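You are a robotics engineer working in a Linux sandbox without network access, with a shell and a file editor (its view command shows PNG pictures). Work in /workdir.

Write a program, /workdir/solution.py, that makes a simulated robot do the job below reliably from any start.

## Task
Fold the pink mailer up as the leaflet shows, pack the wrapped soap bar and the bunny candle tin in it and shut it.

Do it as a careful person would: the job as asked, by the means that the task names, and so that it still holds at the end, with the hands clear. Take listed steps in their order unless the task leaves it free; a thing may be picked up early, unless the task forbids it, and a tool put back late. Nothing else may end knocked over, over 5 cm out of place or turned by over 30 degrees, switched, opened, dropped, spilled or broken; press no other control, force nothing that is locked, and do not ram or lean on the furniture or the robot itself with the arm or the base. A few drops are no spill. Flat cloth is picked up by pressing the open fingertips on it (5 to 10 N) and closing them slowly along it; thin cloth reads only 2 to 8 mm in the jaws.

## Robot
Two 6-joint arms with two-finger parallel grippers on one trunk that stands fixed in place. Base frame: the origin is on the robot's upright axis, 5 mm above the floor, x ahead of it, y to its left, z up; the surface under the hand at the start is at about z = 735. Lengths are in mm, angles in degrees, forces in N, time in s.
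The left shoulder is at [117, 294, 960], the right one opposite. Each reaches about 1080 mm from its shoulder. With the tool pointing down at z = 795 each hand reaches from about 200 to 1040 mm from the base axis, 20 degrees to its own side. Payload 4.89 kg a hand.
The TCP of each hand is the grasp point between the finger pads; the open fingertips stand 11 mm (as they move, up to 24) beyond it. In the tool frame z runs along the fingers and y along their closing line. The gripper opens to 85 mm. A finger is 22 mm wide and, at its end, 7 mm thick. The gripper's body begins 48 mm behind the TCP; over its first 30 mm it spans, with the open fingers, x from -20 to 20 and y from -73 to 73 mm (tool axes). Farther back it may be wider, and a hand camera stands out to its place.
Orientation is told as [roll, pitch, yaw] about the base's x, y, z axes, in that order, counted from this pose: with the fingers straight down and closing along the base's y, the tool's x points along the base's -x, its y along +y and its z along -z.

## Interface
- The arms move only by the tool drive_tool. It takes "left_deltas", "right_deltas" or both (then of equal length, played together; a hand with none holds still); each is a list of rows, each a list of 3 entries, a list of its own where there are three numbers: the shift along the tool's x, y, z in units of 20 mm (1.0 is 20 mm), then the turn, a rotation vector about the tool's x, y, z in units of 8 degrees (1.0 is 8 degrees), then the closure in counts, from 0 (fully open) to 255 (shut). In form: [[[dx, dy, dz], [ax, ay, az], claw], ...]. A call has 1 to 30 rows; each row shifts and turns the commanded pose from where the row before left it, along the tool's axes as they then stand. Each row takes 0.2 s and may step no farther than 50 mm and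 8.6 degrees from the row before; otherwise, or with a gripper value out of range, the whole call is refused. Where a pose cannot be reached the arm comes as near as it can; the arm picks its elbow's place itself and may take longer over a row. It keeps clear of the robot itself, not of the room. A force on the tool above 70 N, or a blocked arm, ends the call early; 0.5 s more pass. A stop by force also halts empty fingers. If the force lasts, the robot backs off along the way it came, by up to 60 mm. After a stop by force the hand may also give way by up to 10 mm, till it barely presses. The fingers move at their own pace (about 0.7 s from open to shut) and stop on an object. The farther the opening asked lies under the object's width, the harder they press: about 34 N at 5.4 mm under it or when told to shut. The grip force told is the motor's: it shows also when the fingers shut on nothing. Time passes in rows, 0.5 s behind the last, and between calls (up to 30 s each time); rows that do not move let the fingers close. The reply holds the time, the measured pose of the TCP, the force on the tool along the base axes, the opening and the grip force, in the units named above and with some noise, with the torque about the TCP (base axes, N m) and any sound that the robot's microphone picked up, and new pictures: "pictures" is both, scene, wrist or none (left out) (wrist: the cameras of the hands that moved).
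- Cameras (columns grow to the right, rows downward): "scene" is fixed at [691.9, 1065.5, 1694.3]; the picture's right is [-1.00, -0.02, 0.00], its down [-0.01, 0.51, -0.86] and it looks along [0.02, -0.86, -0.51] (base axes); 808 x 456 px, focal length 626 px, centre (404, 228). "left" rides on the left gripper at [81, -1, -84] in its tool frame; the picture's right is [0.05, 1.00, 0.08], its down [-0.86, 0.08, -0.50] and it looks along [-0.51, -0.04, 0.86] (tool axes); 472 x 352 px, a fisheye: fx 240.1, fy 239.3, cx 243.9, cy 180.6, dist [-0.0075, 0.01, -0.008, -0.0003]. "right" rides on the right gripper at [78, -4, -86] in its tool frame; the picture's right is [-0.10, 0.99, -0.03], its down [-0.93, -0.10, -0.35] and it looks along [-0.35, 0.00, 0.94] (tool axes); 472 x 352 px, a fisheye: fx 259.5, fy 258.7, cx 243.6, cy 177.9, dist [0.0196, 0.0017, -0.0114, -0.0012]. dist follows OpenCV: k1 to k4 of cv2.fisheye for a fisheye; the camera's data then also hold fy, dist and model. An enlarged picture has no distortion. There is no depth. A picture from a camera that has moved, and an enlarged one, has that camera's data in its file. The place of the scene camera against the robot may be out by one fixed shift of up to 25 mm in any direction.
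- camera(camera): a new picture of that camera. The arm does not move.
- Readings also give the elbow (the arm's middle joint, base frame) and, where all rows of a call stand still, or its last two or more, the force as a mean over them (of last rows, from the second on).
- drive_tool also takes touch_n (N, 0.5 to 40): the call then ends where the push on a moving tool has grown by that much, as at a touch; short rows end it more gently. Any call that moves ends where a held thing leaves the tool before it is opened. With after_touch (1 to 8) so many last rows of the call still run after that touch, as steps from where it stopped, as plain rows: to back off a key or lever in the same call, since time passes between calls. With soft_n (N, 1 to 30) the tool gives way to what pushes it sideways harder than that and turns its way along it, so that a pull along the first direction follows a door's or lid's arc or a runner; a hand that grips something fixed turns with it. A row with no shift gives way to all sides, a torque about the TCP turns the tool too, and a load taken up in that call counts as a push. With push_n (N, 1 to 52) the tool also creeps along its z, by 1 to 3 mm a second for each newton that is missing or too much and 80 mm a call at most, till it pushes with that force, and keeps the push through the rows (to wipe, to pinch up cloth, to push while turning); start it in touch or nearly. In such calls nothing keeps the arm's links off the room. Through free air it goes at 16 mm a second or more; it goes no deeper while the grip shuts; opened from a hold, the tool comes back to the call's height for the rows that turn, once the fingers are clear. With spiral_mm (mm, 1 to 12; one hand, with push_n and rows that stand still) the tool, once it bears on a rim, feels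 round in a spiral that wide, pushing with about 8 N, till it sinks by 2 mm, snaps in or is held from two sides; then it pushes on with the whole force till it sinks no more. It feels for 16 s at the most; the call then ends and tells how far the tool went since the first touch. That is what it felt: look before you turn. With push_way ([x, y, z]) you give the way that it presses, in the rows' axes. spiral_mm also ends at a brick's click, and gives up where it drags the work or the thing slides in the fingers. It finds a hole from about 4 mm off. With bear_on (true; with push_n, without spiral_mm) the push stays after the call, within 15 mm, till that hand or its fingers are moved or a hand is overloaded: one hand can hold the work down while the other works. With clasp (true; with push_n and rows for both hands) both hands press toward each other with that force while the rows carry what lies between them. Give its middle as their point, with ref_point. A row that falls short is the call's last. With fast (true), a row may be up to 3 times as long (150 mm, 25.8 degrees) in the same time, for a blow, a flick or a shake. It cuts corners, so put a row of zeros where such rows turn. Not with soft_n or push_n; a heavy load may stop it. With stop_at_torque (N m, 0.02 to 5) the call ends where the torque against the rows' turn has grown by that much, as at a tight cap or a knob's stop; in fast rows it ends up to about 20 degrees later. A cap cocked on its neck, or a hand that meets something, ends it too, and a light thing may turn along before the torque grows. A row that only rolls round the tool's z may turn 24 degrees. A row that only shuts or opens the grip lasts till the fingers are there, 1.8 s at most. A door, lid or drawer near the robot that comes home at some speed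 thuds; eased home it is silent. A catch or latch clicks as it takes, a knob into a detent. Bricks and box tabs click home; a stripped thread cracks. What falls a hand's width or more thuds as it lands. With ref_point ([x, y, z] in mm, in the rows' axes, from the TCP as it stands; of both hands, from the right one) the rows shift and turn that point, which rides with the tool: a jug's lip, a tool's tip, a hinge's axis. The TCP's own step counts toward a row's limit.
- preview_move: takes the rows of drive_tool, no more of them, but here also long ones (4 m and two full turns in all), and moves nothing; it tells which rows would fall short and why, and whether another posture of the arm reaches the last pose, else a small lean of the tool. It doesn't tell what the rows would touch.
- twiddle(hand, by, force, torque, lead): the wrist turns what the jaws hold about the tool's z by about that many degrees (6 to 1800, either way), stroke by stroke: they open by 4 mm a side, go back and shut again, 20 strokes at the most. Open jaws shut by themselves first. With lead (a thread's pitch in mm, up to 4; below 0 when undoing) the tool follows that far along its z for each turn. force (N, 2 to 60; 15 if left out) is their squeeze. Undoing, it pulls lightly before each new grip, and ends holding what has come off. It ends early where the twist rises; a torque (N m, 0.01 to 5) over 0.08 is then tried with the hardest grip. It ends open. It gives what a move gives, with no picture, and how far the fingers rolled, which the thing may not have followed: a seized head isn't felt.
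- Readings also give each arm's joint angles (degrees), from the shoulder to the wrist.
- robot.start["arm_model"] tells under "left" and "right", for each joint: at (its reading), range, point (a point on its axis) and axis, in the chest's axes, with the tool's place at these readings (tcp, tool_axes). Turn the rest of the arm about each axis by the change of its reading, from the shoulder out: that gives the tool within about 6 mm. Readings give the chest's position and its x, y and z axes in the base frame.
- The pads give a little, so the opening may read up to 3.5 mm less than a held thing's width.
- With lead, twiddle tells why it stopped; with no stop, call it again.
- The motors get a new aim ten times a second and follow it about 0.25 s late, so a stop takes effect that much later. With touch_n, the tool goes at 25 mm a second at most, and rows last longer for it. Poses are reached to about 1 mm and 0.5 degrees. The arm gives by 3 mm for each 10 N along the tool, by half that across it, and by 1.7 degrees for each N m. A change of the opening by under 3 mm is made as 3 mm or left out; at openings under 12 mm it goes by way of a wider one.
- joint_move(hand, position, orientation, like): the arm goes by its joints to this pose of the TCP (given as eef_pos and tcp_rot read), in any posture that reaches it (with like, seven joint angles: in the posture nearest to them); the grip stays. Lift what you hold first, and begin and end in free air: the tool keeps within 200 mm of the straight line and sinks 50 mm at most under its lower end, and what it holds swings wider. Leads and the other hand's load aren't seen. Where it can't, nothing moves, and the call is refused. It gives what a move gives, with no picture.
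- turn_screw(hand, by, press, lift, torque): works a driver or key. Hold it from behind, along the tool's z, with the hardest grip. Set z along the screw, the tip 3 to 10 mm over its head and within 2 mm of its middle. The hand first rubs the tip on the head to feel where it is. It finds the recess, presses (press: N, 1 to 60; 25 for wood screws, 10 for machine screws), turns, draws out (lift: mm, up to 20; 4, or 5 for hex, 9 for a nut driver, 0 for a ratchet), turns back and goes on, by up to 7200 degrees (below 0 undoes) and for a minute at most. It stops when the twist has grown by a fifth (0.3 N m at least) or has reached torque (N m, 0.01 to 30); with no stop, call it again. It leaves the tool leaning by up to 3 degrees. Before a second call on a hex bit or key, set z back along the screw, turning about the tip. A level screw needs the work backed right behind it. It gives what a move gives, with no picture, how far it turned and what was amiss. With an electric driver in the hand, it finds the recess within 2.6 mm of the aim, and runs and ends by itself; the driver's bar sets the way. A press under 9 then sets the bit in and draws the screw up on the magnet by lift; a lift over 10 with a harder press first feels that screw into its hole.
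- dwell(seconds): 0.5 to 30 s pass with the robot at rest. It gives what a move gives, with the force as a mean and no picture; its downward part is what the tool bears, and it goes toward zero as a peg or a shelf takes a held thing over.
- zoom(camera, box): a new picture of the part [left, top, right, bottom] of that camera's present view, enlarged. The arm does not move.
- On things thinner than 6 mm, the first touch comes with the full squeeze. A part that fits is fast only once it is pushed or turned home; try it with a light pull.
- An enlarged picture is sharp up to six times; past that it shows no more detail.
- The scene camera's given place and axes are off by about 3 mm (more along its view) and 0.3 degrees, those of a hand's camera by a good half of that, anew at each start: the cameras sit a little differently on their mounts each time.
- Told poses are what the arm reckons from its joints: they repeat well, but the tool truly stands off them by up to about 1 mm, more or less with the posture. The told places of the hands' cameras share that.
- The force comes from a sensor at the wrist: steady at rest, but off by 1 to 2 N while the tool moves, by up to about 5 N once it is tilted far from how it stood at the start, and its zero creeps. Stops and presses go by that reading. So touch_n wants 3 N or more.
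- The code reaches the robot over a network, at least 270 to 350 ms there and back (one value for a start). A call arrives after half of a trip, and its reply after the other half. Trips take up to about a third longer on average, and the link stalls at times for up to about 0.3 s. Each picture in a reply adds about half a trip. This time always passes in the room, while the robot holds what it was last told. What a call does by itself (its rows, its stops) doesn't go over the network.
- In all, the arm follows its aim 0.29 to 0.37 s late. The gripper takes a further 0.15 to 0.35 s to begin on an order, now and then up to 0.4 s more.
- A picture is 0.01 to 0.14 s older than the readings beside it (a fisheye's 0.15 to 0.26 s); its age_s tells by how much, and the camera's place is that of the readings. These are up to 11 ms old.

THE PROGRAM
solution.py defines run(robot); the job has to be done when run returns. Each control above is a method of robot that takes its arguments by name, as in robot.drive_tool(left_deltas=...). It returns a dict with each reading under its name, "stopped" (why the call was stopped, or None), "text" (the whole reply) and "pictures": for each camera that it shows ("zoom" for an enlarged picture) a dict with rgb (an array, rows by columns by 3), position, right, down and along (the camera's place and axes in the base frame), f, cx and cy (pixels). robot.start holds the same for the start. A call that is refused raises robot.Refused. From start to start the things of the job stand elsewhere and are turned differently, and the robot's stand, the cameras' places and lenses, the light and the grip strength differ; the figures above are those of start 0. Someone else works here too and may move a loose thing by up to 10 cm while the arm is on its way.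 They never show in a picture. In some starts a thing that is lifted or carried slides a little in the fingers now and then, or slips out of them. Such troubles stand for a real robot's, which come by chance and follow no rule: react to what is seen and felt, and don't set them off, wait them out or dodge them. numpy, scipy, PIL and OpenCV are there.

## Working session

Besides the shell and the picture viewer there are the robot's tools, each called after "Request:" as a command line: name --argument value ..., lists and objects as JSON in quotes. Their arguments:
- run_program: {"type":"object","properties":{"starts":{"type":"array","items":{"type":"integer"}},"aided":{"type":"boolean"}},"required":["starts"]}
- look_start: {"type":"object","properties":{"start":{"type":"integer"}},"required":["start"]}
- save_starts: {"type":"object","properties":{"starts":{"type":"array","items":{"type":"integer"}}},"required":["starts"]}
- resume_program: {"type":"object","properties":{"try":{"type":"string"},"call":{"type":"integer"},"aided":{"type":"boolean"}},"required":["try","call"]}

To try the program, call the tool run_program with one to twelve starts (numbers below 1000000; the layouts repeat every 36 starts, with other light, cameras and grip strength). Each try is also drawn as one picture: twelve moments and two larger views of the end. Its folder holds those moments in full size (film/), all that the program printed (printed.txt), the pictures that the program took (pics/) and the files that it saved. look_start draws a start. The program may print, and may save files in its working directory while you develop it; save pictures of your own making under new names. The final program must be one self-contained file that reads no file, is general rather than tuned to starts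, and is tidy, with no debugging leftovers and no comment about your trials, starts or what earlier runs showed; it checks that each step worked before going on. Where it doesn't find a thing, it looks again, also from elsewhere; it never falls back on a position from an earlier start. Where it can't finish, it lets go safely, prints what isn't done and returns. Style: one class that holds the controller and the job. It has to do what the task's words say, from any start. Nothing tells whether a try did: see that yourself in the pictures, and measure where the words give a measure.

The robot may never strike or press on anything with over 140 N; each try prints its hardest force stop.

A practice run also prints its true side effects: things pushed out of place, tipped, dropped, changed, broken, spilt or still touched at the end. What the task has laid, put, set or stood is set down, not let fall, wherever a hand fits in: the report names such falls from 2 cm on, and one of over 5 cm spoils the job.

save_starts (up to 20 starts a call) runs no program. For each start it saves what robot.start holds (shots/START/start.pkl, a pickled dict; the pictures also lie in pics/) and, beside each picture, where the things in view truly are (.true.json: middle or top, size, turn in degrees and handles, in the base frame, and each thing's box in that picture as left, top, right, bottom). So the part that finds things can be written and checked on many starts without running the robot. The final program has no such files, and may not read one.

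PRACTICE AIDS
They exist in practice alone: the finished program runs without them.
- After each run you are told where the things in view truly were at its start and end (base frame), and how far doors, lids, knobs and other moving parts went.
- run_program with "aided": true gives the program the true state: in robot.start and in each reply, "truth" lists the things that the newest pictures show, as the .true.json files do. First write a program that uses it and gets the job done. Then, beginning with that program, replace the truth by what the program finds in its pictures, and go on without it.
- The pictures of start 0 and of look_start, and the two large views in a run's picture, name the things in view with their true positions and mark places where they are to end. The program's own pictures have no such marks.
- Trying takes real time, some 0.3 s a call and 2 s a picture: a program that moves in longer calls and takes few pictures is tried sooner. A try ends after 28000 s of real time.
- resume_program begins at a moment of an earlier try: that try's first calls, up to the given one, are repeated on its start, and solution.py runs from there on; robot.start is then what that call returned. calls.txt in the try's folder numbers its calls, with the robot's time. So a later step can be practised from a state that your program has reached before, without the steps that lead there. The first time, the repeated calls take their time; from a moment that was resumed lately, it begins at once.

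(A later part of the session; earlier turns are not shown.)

Request:
run_program --starts '[1122,1123,1038,1117]' --aided true

```text
start 1122: the program ran to its end; ended at 223 s after 87 calls; force stops 0; side effects: gift mailer lid is still touched; gift mailer left dust is still touched; picture: runs/069_start1122/film.png
truly, at the start (base frame, mm): pink mailer middle [611.0, -351.0, 736.0], turned -37.0 degrees; wrapped soap bar middle [779.0, 8.0, 745.0], turned 62.0 degrees; pink mailer inside top [613.0, -347.0, 737.0], turned -37.0 degrees; bunny candle tin middle [527.0, -532.0, 744.0], turned -59.0 degrees; pink mailer front wall middle [561.0, -417.0, 736.0], turned to 0.0 degrees (shut 90.0, open 0.0); pink mailer left front ear middle [472.0, -348.0, 736.0], turned to -0.0 degrees (shut 90.0, open 0.0); pink mailer right front ear middle [652.0, -483.0, 736.0], turned to -0.0 degrees (shut 90.0, open 0.0); pink mailer left lid wing middle [626.0, -156.0, 736.0], turned to 0.0 degrees (shut 90.0, open 0.0); pink mailer left back ear middle [570.0, -218.0, 736.0], turned to 0.0 degrees (shut 90.0, open 0.0); pink mailer left outer wall middle [511.0, -275.0, 736.0], turned to -0.0 degrees (shut 90.0, open 0.0); pink mailer right outer wall middle [711.0, -426.0, 736.0], turned to -0.0 degrees (shut 90.0, open 0.0); pink mailer tuck flap middle [757.0, -157.0, 736.0], turned to -0.0 degrees (shut 90.0, open 0.0); pink mailer left wall top middle [484.0, -254.0, 736.0], turned to -0.0 degrees (shut 90.0, open 0.0); pink mailer right wall top middle [739.0, -447.0, 736.0], turned to -0.0 degrees (shut 90.0, open 0.0); pink mailer left inner wall middle [456.0, -234.0, 736.0], turned to -0.0 degrees (shut 90.0, open 0.0); pink mailer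 lid middle [710.0, -219.0, 736.0], turned to -0.0 degrees (shut 90.0, open 0.0)
truly, at the end (base frame, mm): pink mailer middle [489.0, -107.0, 736.0], turned -110.0 degrees; wrapped soap bar middle [779.0, 8.0, 745.0], turned 62.0 degrees; pink mailer inside top [492.0, -109.0, 737.0], turned -110.0 degrees; bunny candle tin middle [527.0, -532.0, 744.0], turned -59.0 degrees; pink mailer lid middle [643.0, -163.0, 736.0], turned to 0.0 degrees (shut 90.0, open 0.0); pink mailer back wall middle [567.0, -136.0, 736.0], turned to -0.0 degrees (shut 90.0, open 0.0); pink mailer left lid wing middle [679.0, -64.0, 736.0], turned to 0.1 degrees (shut 90.0, open 0.0); pink mailer left back ear middle [604.0, -29.0, 736.0], turned to 0.3 degrees (shut 90.0, open 0.0); pink mailer tuck flap middle [716.0, -190.0, 736.0], turned to 1.0 degrees (shut 90.0, open 0.0); pink mailer right lid wing middle [607.0, -262.0, 736.0], turned to 0.3 degrees (shut 90.0, open 0.0); pink mailer left outer wall middle [531.0, 10.0, 736.0], turned to 0.0 degrees (shut 90.0, open 0.0); pink mailer right back ear middle [527.0, -241.0, 736.0], turned to 0.3 degrees (shut 90.0, open 0.0); pink mailer left wall top middle [543.0, 43.0, 736.0], turned to -0.0 degrees (shut 90.0, open 0.0); pink mailer front wall middle [440.0, -89.0, 767.0], turned to 89.4 degrees (shut 90.0, open 0.0); pink mailer left inner wall middle [555.0, 75.0, 736.0], turned to -0.0 degrees (shut 90.0, open 0.0); pink mailer left front ear middle [472.0, 18.0, 766.0], turned to -17.3 degrees (shut 90.0, open 0.0)
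truly, parts that move: pink mailer front wall turns from 90 (shut) to 0 (open) degrees: 0 at the start, 0 to 151.3 on the way, 89.4 at the end; pink mailer left front ear turns from 90 (shut) to 0 (open) degrees: -0 at the start, -38.7 to -0 on the way, -17.3 at the end; pink mailer right front ear turns from 90 (shut) to 0 (open) degrees: -0 at the start, -38.7 to -0 on the way, -17.3 at the end; pink mailer left lid wing turns from 90 (shut) to 0 (open) degrees: 0 at the start, 0 to 0.2 on the way, 0.1 at the end; pink mailer left back ear turns from 90 (shut) to 0 (open) degrees: 0 at the start, 0 to 0.3 on the way, 0.3 at the end; pink mailer left outer wall turns from 90 (shut) to 0 (open) degrees: -0 at the start, -0 to 0.8 on the way, 0 at the end; pink mailer right outer wall turns from 90 (shut) to 0 (open) degrees: -0 at the start, -0 to 0.3 on the way, 0.2 at the end; pink mailer tuck flap turns from 90 (shut) to 0 (open) degrees: -0 at the start, -0 to 1 on the way, 1 at the end
Could not curl the tuck flap: the fold tuck stands at 3 degrees.

start 1123: the program ran to its end; ended at 576 s after 222 calls; force stops 0; side effects: none; picture: runs/069_start1123/film.png
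truly, at the start (base frame, mm): pink mailer middle [807.0, -132.0, 735.0], turned -179.0 degrees; wrapped soap bar middle [816.0, -552.0, 744.0], turned 111.0 degrees; pink mailer inside top [807.0, -136.0, 737.0], turned -179.0 degrees; bunny candle tin middle [796.0, 68.0, 742.0], turned 131.0 degrees; pink mailer right lid wing middle [705.0, -297.0, 735.0], turned to 0.0 degrees (shut 90.0, open 0.0); pink mailer tuck flap middle [811.0, -374.0, 735.0], turned to -0.0 degrees (shut 90.0, open 0.0); pink mailer lid middle [810.0, -296.0, 735.0], turned to -0.0 degrees (shut 90.0, open 0.0); striped carousel roof middle [756.0, 221.0, 759.0], turned -120.0 degrees; flowered carousel column middle [714.0, 339.0, 786.0], turned -86.0 degrees; pink mailer right back ear middle [696.0, -215.0, 735.0], turned to 0.0 degrees (shut 90.0, open 0.0); pink mailer right front ear middle [694.0, -52.0, 735.0], turned to -0.0 degrees (shut 90.0, open 0.0); pink mailer right inner wall middle [614.0, -134.0, 735.0], turned to -0.0 degrees (shut 90.0, open 0.0); pink mailer right wall top middle [647.0, -134.0, 735.0], turned to -0.0 degrees (shut 90.0, open 0.0); pink mailer back wall middle [809.0, -215.0, 735.0], turned to -0.0 degrees (shut 90.0, open 0.0); pink mailer right outer wall middle [682.0, -133.0, 735.0], turned to -0.0 degrees (shut 90.0, open 0.0); pink mailer front wall middle [806.0, -49.0, 735.0], turned to 0.0 degrees (shut 90.0, open 0.0)
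truly, at the end (base frame, mm): pink mailer middle [561.0, -179.0, 735.0], turned -89.0 degrees; wrapped soap bar middle [816.0, -552.0, 744.0], turned 111.0 degrees; pink mailer inside top [565.0, -179.0, 737.0], turned -89.0 degrees; bunny candle tin middle [796.0, 68.0, 742.0], turned 131.0 degrees; pink mailer tuck flap middle [598.0, -179.0, 921.0], turned to 37.5 degrees (shut 90.0, open 0.0); pink mailer left lid wing middle [613.0, -74.0, 848.0], turned to -0.0 degrees (shut 90.0, open 0.0); pink mailer right lid wing middle [615.0, -284.0, 848.0], turned to 0.0 degrees (shut 90.0, open 0.0); pink mailer left wall top middle [560.0, -89.0, 798.0], turned to 94.3 degrees (shut 90.0, open 0.0); pink mailer right wall top middle [562.0, -269.0, 798.0], turned to 91.9 degrees (shut 90.0, open 0.0); pink mailer lid middle [614.0, -179.0, 848.0], turned to -0.1 degrees (shut 90.0, open 0.0); pink mailer left outer wall middle [560.0, -86.0, 767.0], turned to 89.6 degrees (shut 90.0, open 0.0); pink mailer left inner wall middle [561.0, -93.0, 767.0], turned to 85.1 degrees (shut 90.0, open 0.0); pink mailer right outer wall middle [562.0, -273.0, 767.0], turned to 89.6 degrees (shut 90.0, open 0.0); pink mailer right inner wall middle [562.0, -266.0, 768.0], turned to 87.5 degrees (shut 90.0, open 0.0); pink mailer right front ear middle [534.0, -270.0, 765.0], turned to 89.5 degrees (shut 90.0, open 0.0); pink mailer right back ear middle [591.0, -269.0, 766.0], turned to 89.4 degrees (shut 90.0, open 0.0)
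truly, parts that move: pink mailer right lid wing turns from 90 (shut) to 0 (open) degrees: 0 at the start, 0 to 0.2 on the way, 0 at the end; pink mailer tuck flap turns from 90 (shut) to 0 (open) degrees: -0 at the start, -0 to 78.3 on the way, 37.5 at the end; pink mailer lid turns from 90 (shut) to 0 (open) degrees: -0 at the start, -4.1 to 11.9 on the way, -0.1 at the end; pink mailer right back ear turns from 90 (shut) to 0 (open) degrees: 0 at the start, -42.5 to 156.2 on the way, 89.4 at the end; pink mailer right front ear turns from 90 (shut) to 0 (open) degrees: -0 at the start, -55.3 to 163.5 on the way, 89.5 at the end; pink mailer right inner wall turns from 90 (shut) to 0 (open) degrees: -0 at the start, -0 to 129.7 on the way, 87.5 at the end; pink mailer right wall top turns from 90 (shut) to 0 (open) degrees: -0 at the start, -0.8 to 94.6 on the way, 91.9 at the end; pink mailer back wall turns from 90 (shut) to 0 (open) degrees: -0 at the start, -0 to 151.8 on the way, 89.2 at the end
Could not curl the tuck flap: the finger did not get under the flap.
The mailer is packed and shut.

start 1038: the program ran to its end; ended at 589 s after 225 calls; force stops 0; side effects: none; picture: runs/069_start1038/film.png
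truly, at the start (base frame, mm): pink mailer middle [688.0, -288.0, 739.0], turned 128.0 degrees; wrapped soap bar middle [738.0, -579.0, 748.0], turned -118.0 degrees; pink mailer inside top [685.0, -291.0, 741.0], turned 128.0 degrees; bunny candle tin middle [682.0, 16.0, 747.0], turned 39.0 degrees; pink mailer tuck flap middle [496.0, -436.0, 739.0], turned to -0.0 degrees (shut 90.0, open 0.0); pink mailer lid middle [558.0, -388.0, 739.0], turned to -0.0 degrees (shut 90.0, open 0.0); flowered carousel column middle [697.0, 308.0, 797.0], turned -88.0 degrees; pink mailer left lid wing middle [622.0, -472.0, 739.0], turned to 0.0 degrees (shut 90.0, open 0.0); striped carousel roof middle [823.0, 200.0, 760.0], turned -97.0 degrees; pink mailer right lid wing middle [494.0, -305.0, 739.0], turned to 0.0 degrees (shut 90.0, open 0.0); pink mailer right inner wall middle [570.0, -135.0, 739.0], turned to -0.0 degrees (shut 90.0, open 0.0); pink mailer right front ear middle [684.0, -149.0, 739.0], turned to -0.0 degrees (shut 90.0, open 0.0); pink mailer right wall top middle [590.0, -161.0, 739.0], turned to -0.0 degrees (shut 90.0, open 0.0); pink mailer back wall middle [622.0, -339.0, 739.0], turned to -0.0 degrees (shut 90.0, open 0.0); pink mailer right outer wall middle [612.0, -189.0, 739.0], turned to -0.0 degrees (shut 90.0, open 0.0); pink mailer left back ear middle [692.0, -427.0, 739.0], turned to 0.0 degrees (shut 90.0, open 0.0)
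truly, at the end (base frame, mm): pink mailer middle [529.0, -201.0, 739.0], turned -107.0 degrees; wrapped soap bar middle [738.0, -579.0, 748.0], turned -118.0 degrees; pink mailer inside top [533.0, -202.0, 741.0], turned -107.0 degrees; bunny candle tin middle [682.0, 16.0, 747.0], turned 39.0 degrees; pink mailer tuck flap middle [564.0, -212.0, 925.0], turned to 34.4 degrees (shut 90.0, open 0.0); pink mailer right lid wing middle [549.0, -317.0, 852.0], turned to 0.1 degrees (shut 90.0, open 0.0); pink mailer left lid wing middle [610.0, -116.0, 852.0], turned to -0.0 degrees (shut 90.0, open 0.0); pink mailer right wall top middle [503.0, -287.0, 802.0], turned to 93.0 degrees (shut 90.0, open 0.0); pink mailer left wall top middle [556.0, -115.0, 802.0], turned to 94.3 degrees (shut 90.0, open 0.0); pink mailer lid middle [579.0, -216.0, 852.0], turned to 0.5 degrees (shut 90.0, open 0.0); pink mailer right outer wall middle [502.0, -291.0, 771.0], turned to 89.6 degrees (shut 90.0, open 0.0); pink mailer left outer wall middle [557.0, -112.0, 771.0], turned to 89.6 degrees (shut 90.0, open 0.0); pink mailer right inner wall middle [504.0, -284.0, 771.0], turned to 86.3 degrees (shut 90.0, open 0.0); pink mailer left inner wall middle [555.0, -118.0, 771.0], turned to 85.0 degrees (shut 90.0, open 0.0); pink mailer front wall middle [480.0, -186.0, 770.0], turned to 89.3 degrees (shut 90.0, open 0.0); pink mailer back wall middle [579.0, -216.0, 771.0], turned to 89.4 degrees (shut 90.0, open 0.0)
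truly, parts that move: pink mailer tuck flap turns from 90 (shut) to 0 (open) degrees: -0 at the start, -0 to 72.7 on the way, 34.4 at the end; pink mailer lid turns from 90 (shut) to 0 (open) degrees: -0 at the start, -0 to 11.4 on the way, 0.5 at the end; pink mailer left lid wing turns from 90 (shut) to 0 (open) degrees: 0 at the start, 0 to 0.4 on the way, -0 at the end; pink mailer right lid wing turns from 90 (shut) to 0 (open) degrees: 0 at the start, 0 to 0.1 on the way, 0.1 at the end; pink mailer right inner wall turns from 90 (shut) to 0 (open) degrees: -0 at the start, -0 to 98.9 on the way, 86.3 at the end; pink mailer right front ear turns from 90 (shut) to 0 (open) degrees: -0 at the start, -20.2 to 160.7 on the way, 89.4 at the end; pink mailer right wall top turns from 90 (shut) to 0 (open) degrees: -0 at the start, -0.7 to 98.3 on the way, 93 at the end; pink mailer back wall turns from 90 (shut) to 0 (open) degrees: -0 at the start, -0 to 144.9 on the way, 89.4 at the end
Could not curl the tuck flap: the fold tuck stands at 3 degrees.
The mailer is packed and shut.

start 1117: the program ran to its end; ended at 574 s after 207 calls; force stops 0; side effects: none; picture: runs/069_start1117/film.png
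truly, at the start (base frame, mm): pink mailer middle [829.0, 301.0, 743.0], turned 153.0 degrees; wrapped soap bar middle [982.0, -15.0, 751.0], turned 142.0 degrees; pink mailer inside top [827.0, 297.0, 744.0], turned 153.0 degrees; bunny candle tin middle [762.0, 530.0, 750.0], turned -171.0 degrees; pink mailer right inner wall middle [656.0, 389.0, 743.0], turned to -0.0 degrees (shut 90.0, open 0.0); pink mailer right wall top middle [686.0, 373.0, 743.0], turned to -0.0 degrees (shut 90.0, open 0.0); striped carousel roof middle [591.0, 614.0, 765.0], turned -115.0 degrees; pink mailer right outer wall middle [718.0, 358.0, 743.0], turned to -0.0 degrees (shut 90.0, open 0.0); pink mailer right front ear middle [766.0, 425.0, 743.0], turned to -0.0 degrees (shut 90.0, open 0.0); pink mailer right back ear middle [692.0, 279.0, 743.0], turned to 0.0 degrees (shut 90.0, open 0.0); pink mailer front wall middle [866.0, 374.0, 743.0], turned to 0.0 degrees (shut 90.0, open 0.0); pink mailer right lid wing middle [661.0, 202.0, 743.0], turned to 0.0 degrees (shut 90.0, open 0.0); pink mailer back wall middle [791.0, 227.0, 743.0], turned to -0.0 degrees (shut 90.0, open 0.0)
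truly, at the end (base frame, mm): pink mailer middle [614.0, 173.0, 743.0], turned -73.0 degrees; wrapped soap bar middle [982.0, -15.0, 751.0], turned 142.0 degrees; pink mailer inside top [617.0, 174.0, 744.0], turned -73.0 degrees; bunny candle tin middle [762.0, 530.0, 750.0], turned -171.0 degrees; pink mailer tuck flap middle [649.0, 184.0, 928.0], turned to 36.6 degrees (shut 90.0, open 0.0); pink mailer right lid wing middle [694.0, 88.0, 855.0], turned to 0.0 degrees (shut 90.0, open 0.0); pink mailer left lid wing middle [634.0, 289.0, 855.0], turned to 0.1 degrees (shut 90.0, open 0.0); pink mailer right wall top middle [639.0, 87.0, 806.0], turned to 91.4 degrees (shut 90.0, open 0.0); pink mailer left wall top middle [588.0, 259.0, 805.0], turned to 93.4 degrees (shut 90.0, open 0.0); pink mailer lid middle [664.0, 188.0, 856.0], turned to 0.0 degrees (shut 90.0, open 0.0); pink mailer left outer wall middle [587.0, 263.0, 774.0], turned to 89.6 degrees (shut 90.0, open 0.0); pink mailer right outer wall middle [640.0, 83.0, 774.0], turned to 89.6 degrees (shut 90.0, open 0.0); pink mailer right inner wall middle [638.0, 90.0, 775.0], turned to 87.9 degrees (shut 90.0, open 0.0); pink mailer left inner wall middle [589.0, 256.0, 775.0], turned to 85.9 degrees (shut 90.0, open 0.0); pink mailer front wall middle [564.0, 158.0, 774.0], turned to 90.2 degrees (shut 90.0, open 0.0); pink mailer back wall middle [663.0, 188.0, 774.0], turned to 89.3 degrees (shut 90.0, open 0.0)
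truly, parts that move: pink mailer right inner wall turns from 90 (shut) to 0 (open) degrees: -0 at the start, -0 to 132 on the way, 87.9 at the end; pink mailer right wall top turns from 90 (shut) to 0 (open) degrees: -0 at the start, -0.7 to 94.3 on the way, 91.4 at the end; pink mailer right outer wall turns from 90 (shut) to 0 (open) degrees: -0 at the start, -0.1 to 90.5 on the way, 89.6 at the end; pink mailer right front ear turns from 90 (shut) to 0 (open) degrees: -0 at the start, -50.4 to 162.6 on the way, 89.4 at the end; pink mailer right back ear turns from 90 (shut) to 0 (open) degrees: 0 at the start, -43.1 to 157.3 on the way, 89.4 at the end; pink mailer front wall turns from 90 (shut) to 0 (open) degrees: 0 at the start, 0 to 154.2 on the way, 90.2 at the end; pink mailer right lid wing turns from 90 (shut) to 0 (open) degrees: 0 at the start, 0 to 0.1 on the way, 0 at the end; pink mailer back wall turns from 90 (shut) to 0 (open) degrees: -0 at the start, -0 to 151.9 on the way, 89.3 at the end
The mailer is packed and shut.
```

```bash
cd /workdir && ./T 069
```

```text
## runs/069_start1038
#64 lift_flap:1183 r e[1 0 1] F[0 0 0] o0 P@[-3.1 -3.4 1.8] y-1.1 t0 
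#85 lift_flap:1183 r e[3 5 3] F[ 1 12 4] o0 P@[-1.3 -3. 1.8] y-0.4 t0 tf=35 
#86 lift_flap:1186 r e[1 0 0] F[0 0 0] o0 tf=14 
#88 lift_flap:1191 r e[1 2 1] F[0 4 1] o0 tf=73 
[ 547.7 -209.2 737.2 -97.9] [ 543.7 -205.4 737.2 -99.6] [ 541.5 -203.4 737.2 -100.4] [ 529.6 -199.7 737.2 -106.7] bw=77 fw=84 fw=90 fw=87 bw=85 bw=88 fw=88 
FAIL 4 RuntimeError('the fold tuck stands at 3 degrees')
## runs/069_start1117
#64 lift_flap:1183 l e[-2 7 6] F[ 0 18 8] o0 tf=36 
#65 lift_flap:1186 l e[-1 -1 -1] F[0 0 0] o0 tf=15 
#67 lift_flap:1191 l e[0 1 0] F[0 3 1] o0 tf=76 
[616.1 174.2 741.4 -74.5] [614.9 173.5 741.4 -74.1] [611.6 171.8 741.4 -73.4] bw=84 fw=86 fw=90 bw=88 
## runs/069_start1122
#62 lift_flap:1183 r e[1 0 0] F[1 0 0] o0 P@[-3.7 -2.3 2.1] y-1.0 t0 
#82 lift_flap:1183 r e[1 0 0] F[0 0 0] o0 P@[-3.1 -2.1 2.1] y-1.0 t0 
#85 lift_flap:1191 r e[1 0 0] F[1 0 0] o0 P@[-5. -2.7 2.1] y-2.0 t0 
[ 492.6 -117.1 733.9 -106. ] [ 490.3 -112.3 733.9 -108. ] 
FAIL 4 RuntimeError('the fold tuck stands at 3 degrees')
FAIL 4 RuntimeError('the fold tuck stands at 3 degrees')
## runs/069_start1123
#62 lift_flap:1183 r e[1 0 1] F[1 0 0] o0 tf=2 
#66 lift_flap:1191 l e[ 2 2 25] F[-3 2 46] o85 tf=62 
#84 lift_flap:1191 r e[ 0 -1 1] F[0 3 1] o0 tf=78 
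[ 563.4 -180.8 734.4 -90.1] [ 562.6 -180.1 734.4 -90.4] [ 562.5 -180.2 734.4 -90.3] [ 560.1 -179.9 734.4 -91.2] bw=82 fw=85 fw=91 bw=89 
FAIL 4 RuntimeError('the finger did not get under the flap')
```

```bash
cd /workdir && ls && cat mk && cat T && cat L && wc -l src/* && ./L 1122 4 | head -80
```

```text
L
L2
S
T
__pycache__
chk.py
col.pkl
cont.pkl
dev.py
dry.py
e1.py
e10.py
e11.py
e12.py
e13.py
e14.py
e15.py
e16.py
e17.py
e18.py
e19.py
e2.py
e20.py
e21.py
e3.py
e4.py
e5.py
e6.py
e7.py
e8.py
e9.py
ed.py
exp1.py
final_v1.py
final_v2.py
geo.py
hack1.py
items.pkl
last
lay.py
lib.py
mk
model.py
mont.py
new_items.py
ov.py
peek.py
pics
prim.py
r2.py
r3.py
rect.py
runs
shots
solution.py
src
src_bak57
start0
t.py
t1.py
t10.py
t11.py
t12.py
t13.py
t14.py
t15.py
t16.py
t17.py
t18.py
t19.py
t2.py
t20.py
t21.py
t22.py
t23.py
t24.py
t25.py
t26.py
t27.py
t28.py
t29.py
t3.py
t30.py
t4.py
t5.out
t5.py
t6.py
t7.py
t8.py
t9.py
top.py
v
vw.py
#!/usr/bin/env python3
# mk [last [rundir first]]   (env RETRY=1: use the retry loop);  mk final
import sys,glob,zlib,os,py_compile
a=sys.argv[1:]; s=''.join(open(f).read() for f in sorted(glob.glob('/workdir/src/*.py')))
if a!=['final']:
    s+=open('/workdir/dev.py').read()+f'LAST={a[0] if a else 99};FIRST={a[2] if len(a)>1 else 0};RETRY={os.environ.get("RETRY",0)};TRUTH={os.environ.get("TRUTH",0)}\n'
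    if len(a)>1:
        b=open(f'/workdir/runs/{a[1]}/state{a[2]}.pkl','rb').read(); s+=f'STATE={zlib.compress(b)}\n'
        import pickle; print('resume',a[1],'call',pickle.loads(b)[1])
open('/workdir/solution.py','w').write(s); py_compile.compile('/workdir/solution.py',doraise=True)
#!/bin/bash
for d in runs/$1_*; do echo "## $d"; awk '/^== 4/{c=1} /^== 5/{c=0} c' $d/log.txt | grep -E "lift_flap.*(tf=|P@| l=)|GAP|ROOM" | tr -s ' ' | cut -c1-110; grep -E "^== [456]" $d/log.txt | grep -oE "\[.*" | tr -s ' '| tr '\n' ' '; awk '/^== 8/{c=1} /^== 9/{c=0} c' $d/log.txt | grep -oE "(fw|bw)=[0-9]+" | tr '\n' ' '; echo; grep FAIL $d/log.txt | cut -c1-130; done
#!/bin/bash
# L start [from-step [grep]] : log of the newest run of that start, without uneventful lines
d=$(ls -d /workdir/runs/*_start$1 | tail -1); echo "## $d"; sed -n "/^== ${2:-}/,\$p" $d/log.txt | grep -vE '^#[0-9]+ [a-z_]+:[0-9]+ ([rl] e\[[-0-3 ]*\] F\[ ?(-?[0-5] *){3}\] o[0-9]+ )+ *$' | grep -E "${3:-.}" | sed 's/  */ /g; s/\[ /[/g' | cut -c1-230
  194 src/a_geometry.py
  246 src/b_model.py
  151 src/c_poses.py
  356 src/d_move.py
  191 src/e_see.py
  462 src/f_steps.py
 1600 total
## /workdir/runs/069_start1122
== 4 curl the tuck flap #0 call 53 t136 cpu10 [492.6 -117.1 733.9 -106. ]
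#56 hold:739 l e[0 0 13] F[-1 -1 24] o85 
#57 hold:744 l e[1 0 22] F[-2 -5 42] o85 
 scan ft 90
 fit#58 n1 q0.93 ft:91 | P@[-0.6 1.1 2.1] y-0.0 t0 fw=90 lfe=-17
#60 lift_flap:1175 r e[1 -1 4] F[1 -2 6] o0 
#61 lift_flap:1181 r e[2 5 3] F[0 13 2] o0 
#62 lift_flap:1183 r e[1 0 0] F[1 0 0] o0 P@[-3.7 -2.3 2.1] y-1.0 t0 
 scan ft 91.5202206526837
 scan tk 3
 fit#67 n1 q0.94 ft:91 | P@[-1.5 0.9 2.1] y-0.2 t0 fw=89 lfe=-17
FAIL 4 RuntimeError('the fold tuck stands at 3 degrees')
 ! 68 stopped in row 5 (left hand): the held thing left the tool; the comman
 scan ft 90.78534960992188
 scan tk 0
 fit#73 n2 q0.96 ft:91 | P@[-0.5 0.5 2.1] y-0.0 t0 fw=89 lfe=-17 rfe=-17
== 4 curl the tuck flap #1 call 73 t185 cpu12 [490.3 -112.3 733.9 -108. ]
#76 hold:739 l e[0 0 13] F[-1 -1 26] o85 
#77 hold:744 l e[1 1 22] F[-3 -4 41] o85 
 scan ft 90
 fit#78 n1 q0.94 ft:91 | P@[-1.1 0.9 2.1] y-0.1 t0 fw=89 lfe=-17
#80 lift_flap:1175 r e[1 0 4] F[0 0 7] o0 
#81 lift_flap:1181 r e[1 5 3] F[1 12 4] o0 
#82 lift_flap:1183 r e[1 0 0] F[0 0 0] o0 P@[-3.1 -2.1 2.1] y-1.0 t0 
#85 lift_flap:1191 r e[1 0 0] F[1 0 0] o0 P@[-5. -2.7 2.1] y-2.0 t0 
 scan ft 91.39578231559955
 scan tk 3
 fit#87 n1 q0.96 ft:91 | P@[-1.6 1.2 2.1] y-0.2 t0 fw=89 lfe=-17
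FAIL 4 RuntimeError('the fold tuck stands at 3 degrees')
END t222 P@[-1.6 1.2 2.1] y-0.2 t0 fw=89 lfe=-17
```

```bash
cd /workdir && cat src/c_poses*
```

```text
# ---------------------------------------------------------------- the right hand's poses in the mailer's frame

HOME = (vec(265, -10, 190), aim(-45), 0)
LOOKOUT = (vec(135, -15, 280), aim(0, 8), 85)
OVERHEAD = (vec(0, -20, 280), aim(-90, 0, -12), 85)
CALIBRATION = [(vec(-10, 40, 260), aim(-165), 85), OVERHEAD, LOOKOUT]
LEDGE = aim(180, 50)


def pressing(x, y, z, R, opening=0):
    return touching(vec(x, y, z), -UP, R, opening)


HOLD_LID = pressing(40, 132, CARD, aim(-90, 0, -33), 85)
HOLD_BASE = pressing(35, -8, CARD, aim(-90, 0, -12), 85)
HOLD_SIDE = pressing(170, 0, CARD, aim(0, 25), 85)
HOLD_INSIDE = pressing(42, 10, CARD, aim(-55, 5, -19))
HOLD_RIM = opened(tip_at((98.5, -24, 64), aim(0, 17)), 30)
IN_FRONT = (vec(140, -65, 200), aim(-65, 10, -12), 0)
WAY_INSIDE = [IN_FRONT, *(shifted(HOLD_INSIDE, *by) for by in ((15, -60, 95), (5, -28, 50), (0, -6, 20)))]


def blend(table, x):
    """Row of a table, interpolated at x in its first column."""
    table = np.array(table, float)
    return [np.interp(x, table[:, 0], column) for column in table.T[1:]]


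def wall_face(x, side, angle, radius):
    """Point on the outside of the front (side -1) or back (+1) wall, folded to this angle."""
    return vec(x, side * (HALF_DEPTH + radius * cos(angle) + CARD / 2 * sin(angle)),
               radius * sin(angle) + CARD / 2 * (1 - cos(angle)))


def front_pinch(camera, lean, tilt=0, lift=0):
    return (vec(0, -HALF_DEPTH - 34 * sin(tilt), CARD / 2 + 34 * cos(tilt) + lift),
            turn(tilt) @ aim(camera, lean), 0)


def under_lid(angle, x=58):
    return tip_at((x, HALF_DEPTH + 200 * cos(angle), CARD / 2 + 200 * sin(angle)), LEDGE, 1)


def back_push(angle):
    """Fingertips behind the raised lid; they slide down on to the back wall as it folds over."""
    radius, x, y = blend([(98, 155, 28, 24), (112, 110, 18, 20), (128, 55, 10, 8), (150, 58, 10, 0)], angle)
    return touching(wall_face(20, 1, angle, radius), vec(0, -sin(angle), cos(angle)), aim(180, x, y))


def ear_push(side, angle):
    """Fingertips low on the outside of a front (side -1) or back (+1) ear."""
    R = aim(*blend([(-30, 35, 38, 18), (0, 35, 40, 12), (30, 25, 38, 0), (60, 0, 28, -10), (90, -30, 16, -16),
                    (120, -50, 8, -18), (150, -70, 4, -22), (175, -85, 2, -25)] if side > 0 else
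                   [(-30, -110, -5, -18), (0, -110, 4, -17), (30, -120, 15, -19), (60, -135, 25, -16),
                    (90, -145, 20, -9), (120, -135, 12, -5), (150, -115, 7, -3), (175, -95, 2, -2)], angle))
    along, way = vec(cos(angle), -side * sin(angle), 0), vec(-sin(angle), -side * cos(angle), 0)
    p = touching(vec(89.9, side * HALF_DEPTH, 0) + 37 * along - CARD / 2 * way, way, R)[0]
    return vec(p[0], p[1], pressing(0, 0, 7, R)[0][2]), R, 0


def beside_ear(side):
    return shifted(ear_push(side, -30), 30, 12 * side)


def inner_face(outer, rim, slope, radius, y):
    """Point on the inner side wall's outside, and the way to push it, for these angles of the side."""
    way = vec(-sin(slope), 0, cos(slope))
    parts = ((WALL, outer), (6.9, outer + rim), (radius, slope))
    return vec(HALF_WIDTH, y, CARD / 2) + sum(n * vec(cos(a), 0, sin(a)) for n, a in parts) - CARD / 2 * way, way


def side_push(outer, bend, radius):
    """Fingertips under the inner side wall, which is bent this far against the outer one."""
    return tip_at(inner_face(outer, 10, outer + bend, radius, -21)[0], aim(0, outer / 4, -outer / 9), -1)


def straddle(slope, radius, lean, forward, camera=-90):
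    """One finger on the inner side wall and, once that has come over, the other outside the outer wall."""
    R = turn(forward * -camera / 90) @ aim(camera, lean)
    point, way = inner_face(90, np.interp(slope, (235, 270), (12, 60)), slope, radius,
                            -10 * (1 + camera / 90) + 1.4 * (forward - 22))
    opening = max(0, (95 - point[0]) / cos(lean) * np.interp(slope, (140, 175), (0, 1)))
    return touching(point, way, R, opening, (-np.sign(R[0, 1]),) if opening else (-1, 1))


def astride(height, opening):
    """Jaws either side of a rolled side wall, with the palm at about this height."""
    return vec(90, 11, height - 30.7), aim(-90, 0, -35), opening


def wing_pinch(angle, opening):
    """Jaws round the upper edge of a wing that is folded to this angle."""
    return placed(vec(82, HALF_DEPTH, 0, -angle), (vec(40, 0, 130), aim(0, 25), opening))


def wing_push(angle):
    """Fingertips behind a wing that is folded to this angle."""
    R = aim(-90, *blend([(-20, 20, 8), (0, 20, 5), (45, 26, 5), (90, 30, -15), (120, 20, -32), (170, 3, -38)], angle))
    along, way = vec(cos(angle), -sin(angle), 0), vec(-sin(angle), -cos(angle), 0)
    hinge = vec(82, np.interp(angle, (-20, 0, 60, 120, 160), (55, 46, 44, 54, 60)), 112)
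    return touching(hinge + 42 * along - CARD / 2 * way, way, R)


def tuck_drag(lean, bend, radius):
    """Front finger of the open jaws on the tuck flap, with the lid leaning forward by lean."""
    way = vec(0, -cos(lean + bend), -sin(lean + bend))
    point = vec(20, 49, 64.4) + sum(n * vec(0, -sin(a), cos(a)) for n, a in ((LID, lean), (radius, lean + bend)))
    return touching(point - CARD / 2 * way, way, aim(0), 50, (1,))


def tuck_steer(forward, height, lean):
    """Open jaws over the lid's front fold, the front fingertip this far from the lid's hinge."""
    R = aim(0, 0, -lean)
    return vec(20, 50.2 - forward, 64.4 + height) - R @ vec(0, 25, tip_length(50)), R, 50


def lid_press(angle, lean=0, opening=85):
    """Rear fingertip on the middle of the lid, which is folded to this angle."""
    R = aim(0, 0, -lean)
    point = vec(20, 50.2 - 44 * sin(angle), 64.4 + 44 * cos(angle))
    return point - R @ vec(0, -opening / 2, tip_length(opening)), R, opening


def item_grip(name, lean, tip=0):
    """Open jaws round the soap or the tin, in a frame under its middle with Y along it."""
    _, width, height = ITEMS[name]
    R = turn(y=tip) @ aim(-90, 0, -lean)
    lowest = 1.5 + 32 * abs(sin(tip)) if tip else height - 16.3
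    return vec(0, 0, lowest + 11 * abs(sin(lean))) - R[:, 2] * tip_length(width), R, 85


def over_floor(grip, x, y, z):
    """A gripped item over the mailer's floor, tipped so that the knuckles clear the nearer side wall."""
    tip = turn(y=-14 * np.sign(x))
    return vec(x, y, z) + tip @ grip[0], tip @ grip[1], grip[2]


PACKING_GRIPS = [(26, 0, 0), (22, 0, 0)]  # lean along the item, tip across it, skew against it
ALL_GRIPS = [*product((20, 0, -20, 38, -38), [0], (0, -20, 20)), *product((0, 20, -20), (-11, 11), [0])]
EVERY_HAND = stacked([HOME, *CALIBRATION, HOLD_SIDE, HOLD_INSIDE, tip_at((242, -21, 0), aim(0)), astride(64, 9),
                      *(shifted(ear_push(side, a), y=4 * side - 4) for side in (-1, 1) for a in (-30, 30, 60, 160)),
                      beside_ear(1), shifted(beside_ear(-1), y=-8),
                      shifted(wing_push(-20), 60, 0, 30), wing_push(158),
                      shifted(item_grip("soap", 28), 0, -40, 90)])
LID_HAND = stacked([tip_at((0, 290, 0), aim(-90)), under_lid(5, 92), under_lid(70), back_push(80),
                    back_push(160), lid_press(105), tuck_drag(-8, 25, 46)])
FLOOR_STRIPS = [(260, -55, 55), (165, -95, 115), (140, 115, 210), (110, 210, 275), (20, 275, 305)]
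FLOOR_NEEDED = np.array([(x, y, 0) for half, near, far in FLOOR_STRIPS
                         for x in np.linspace(-half, half, half // 12 + 2) for y in np.linspace(near, far, 6)])
```

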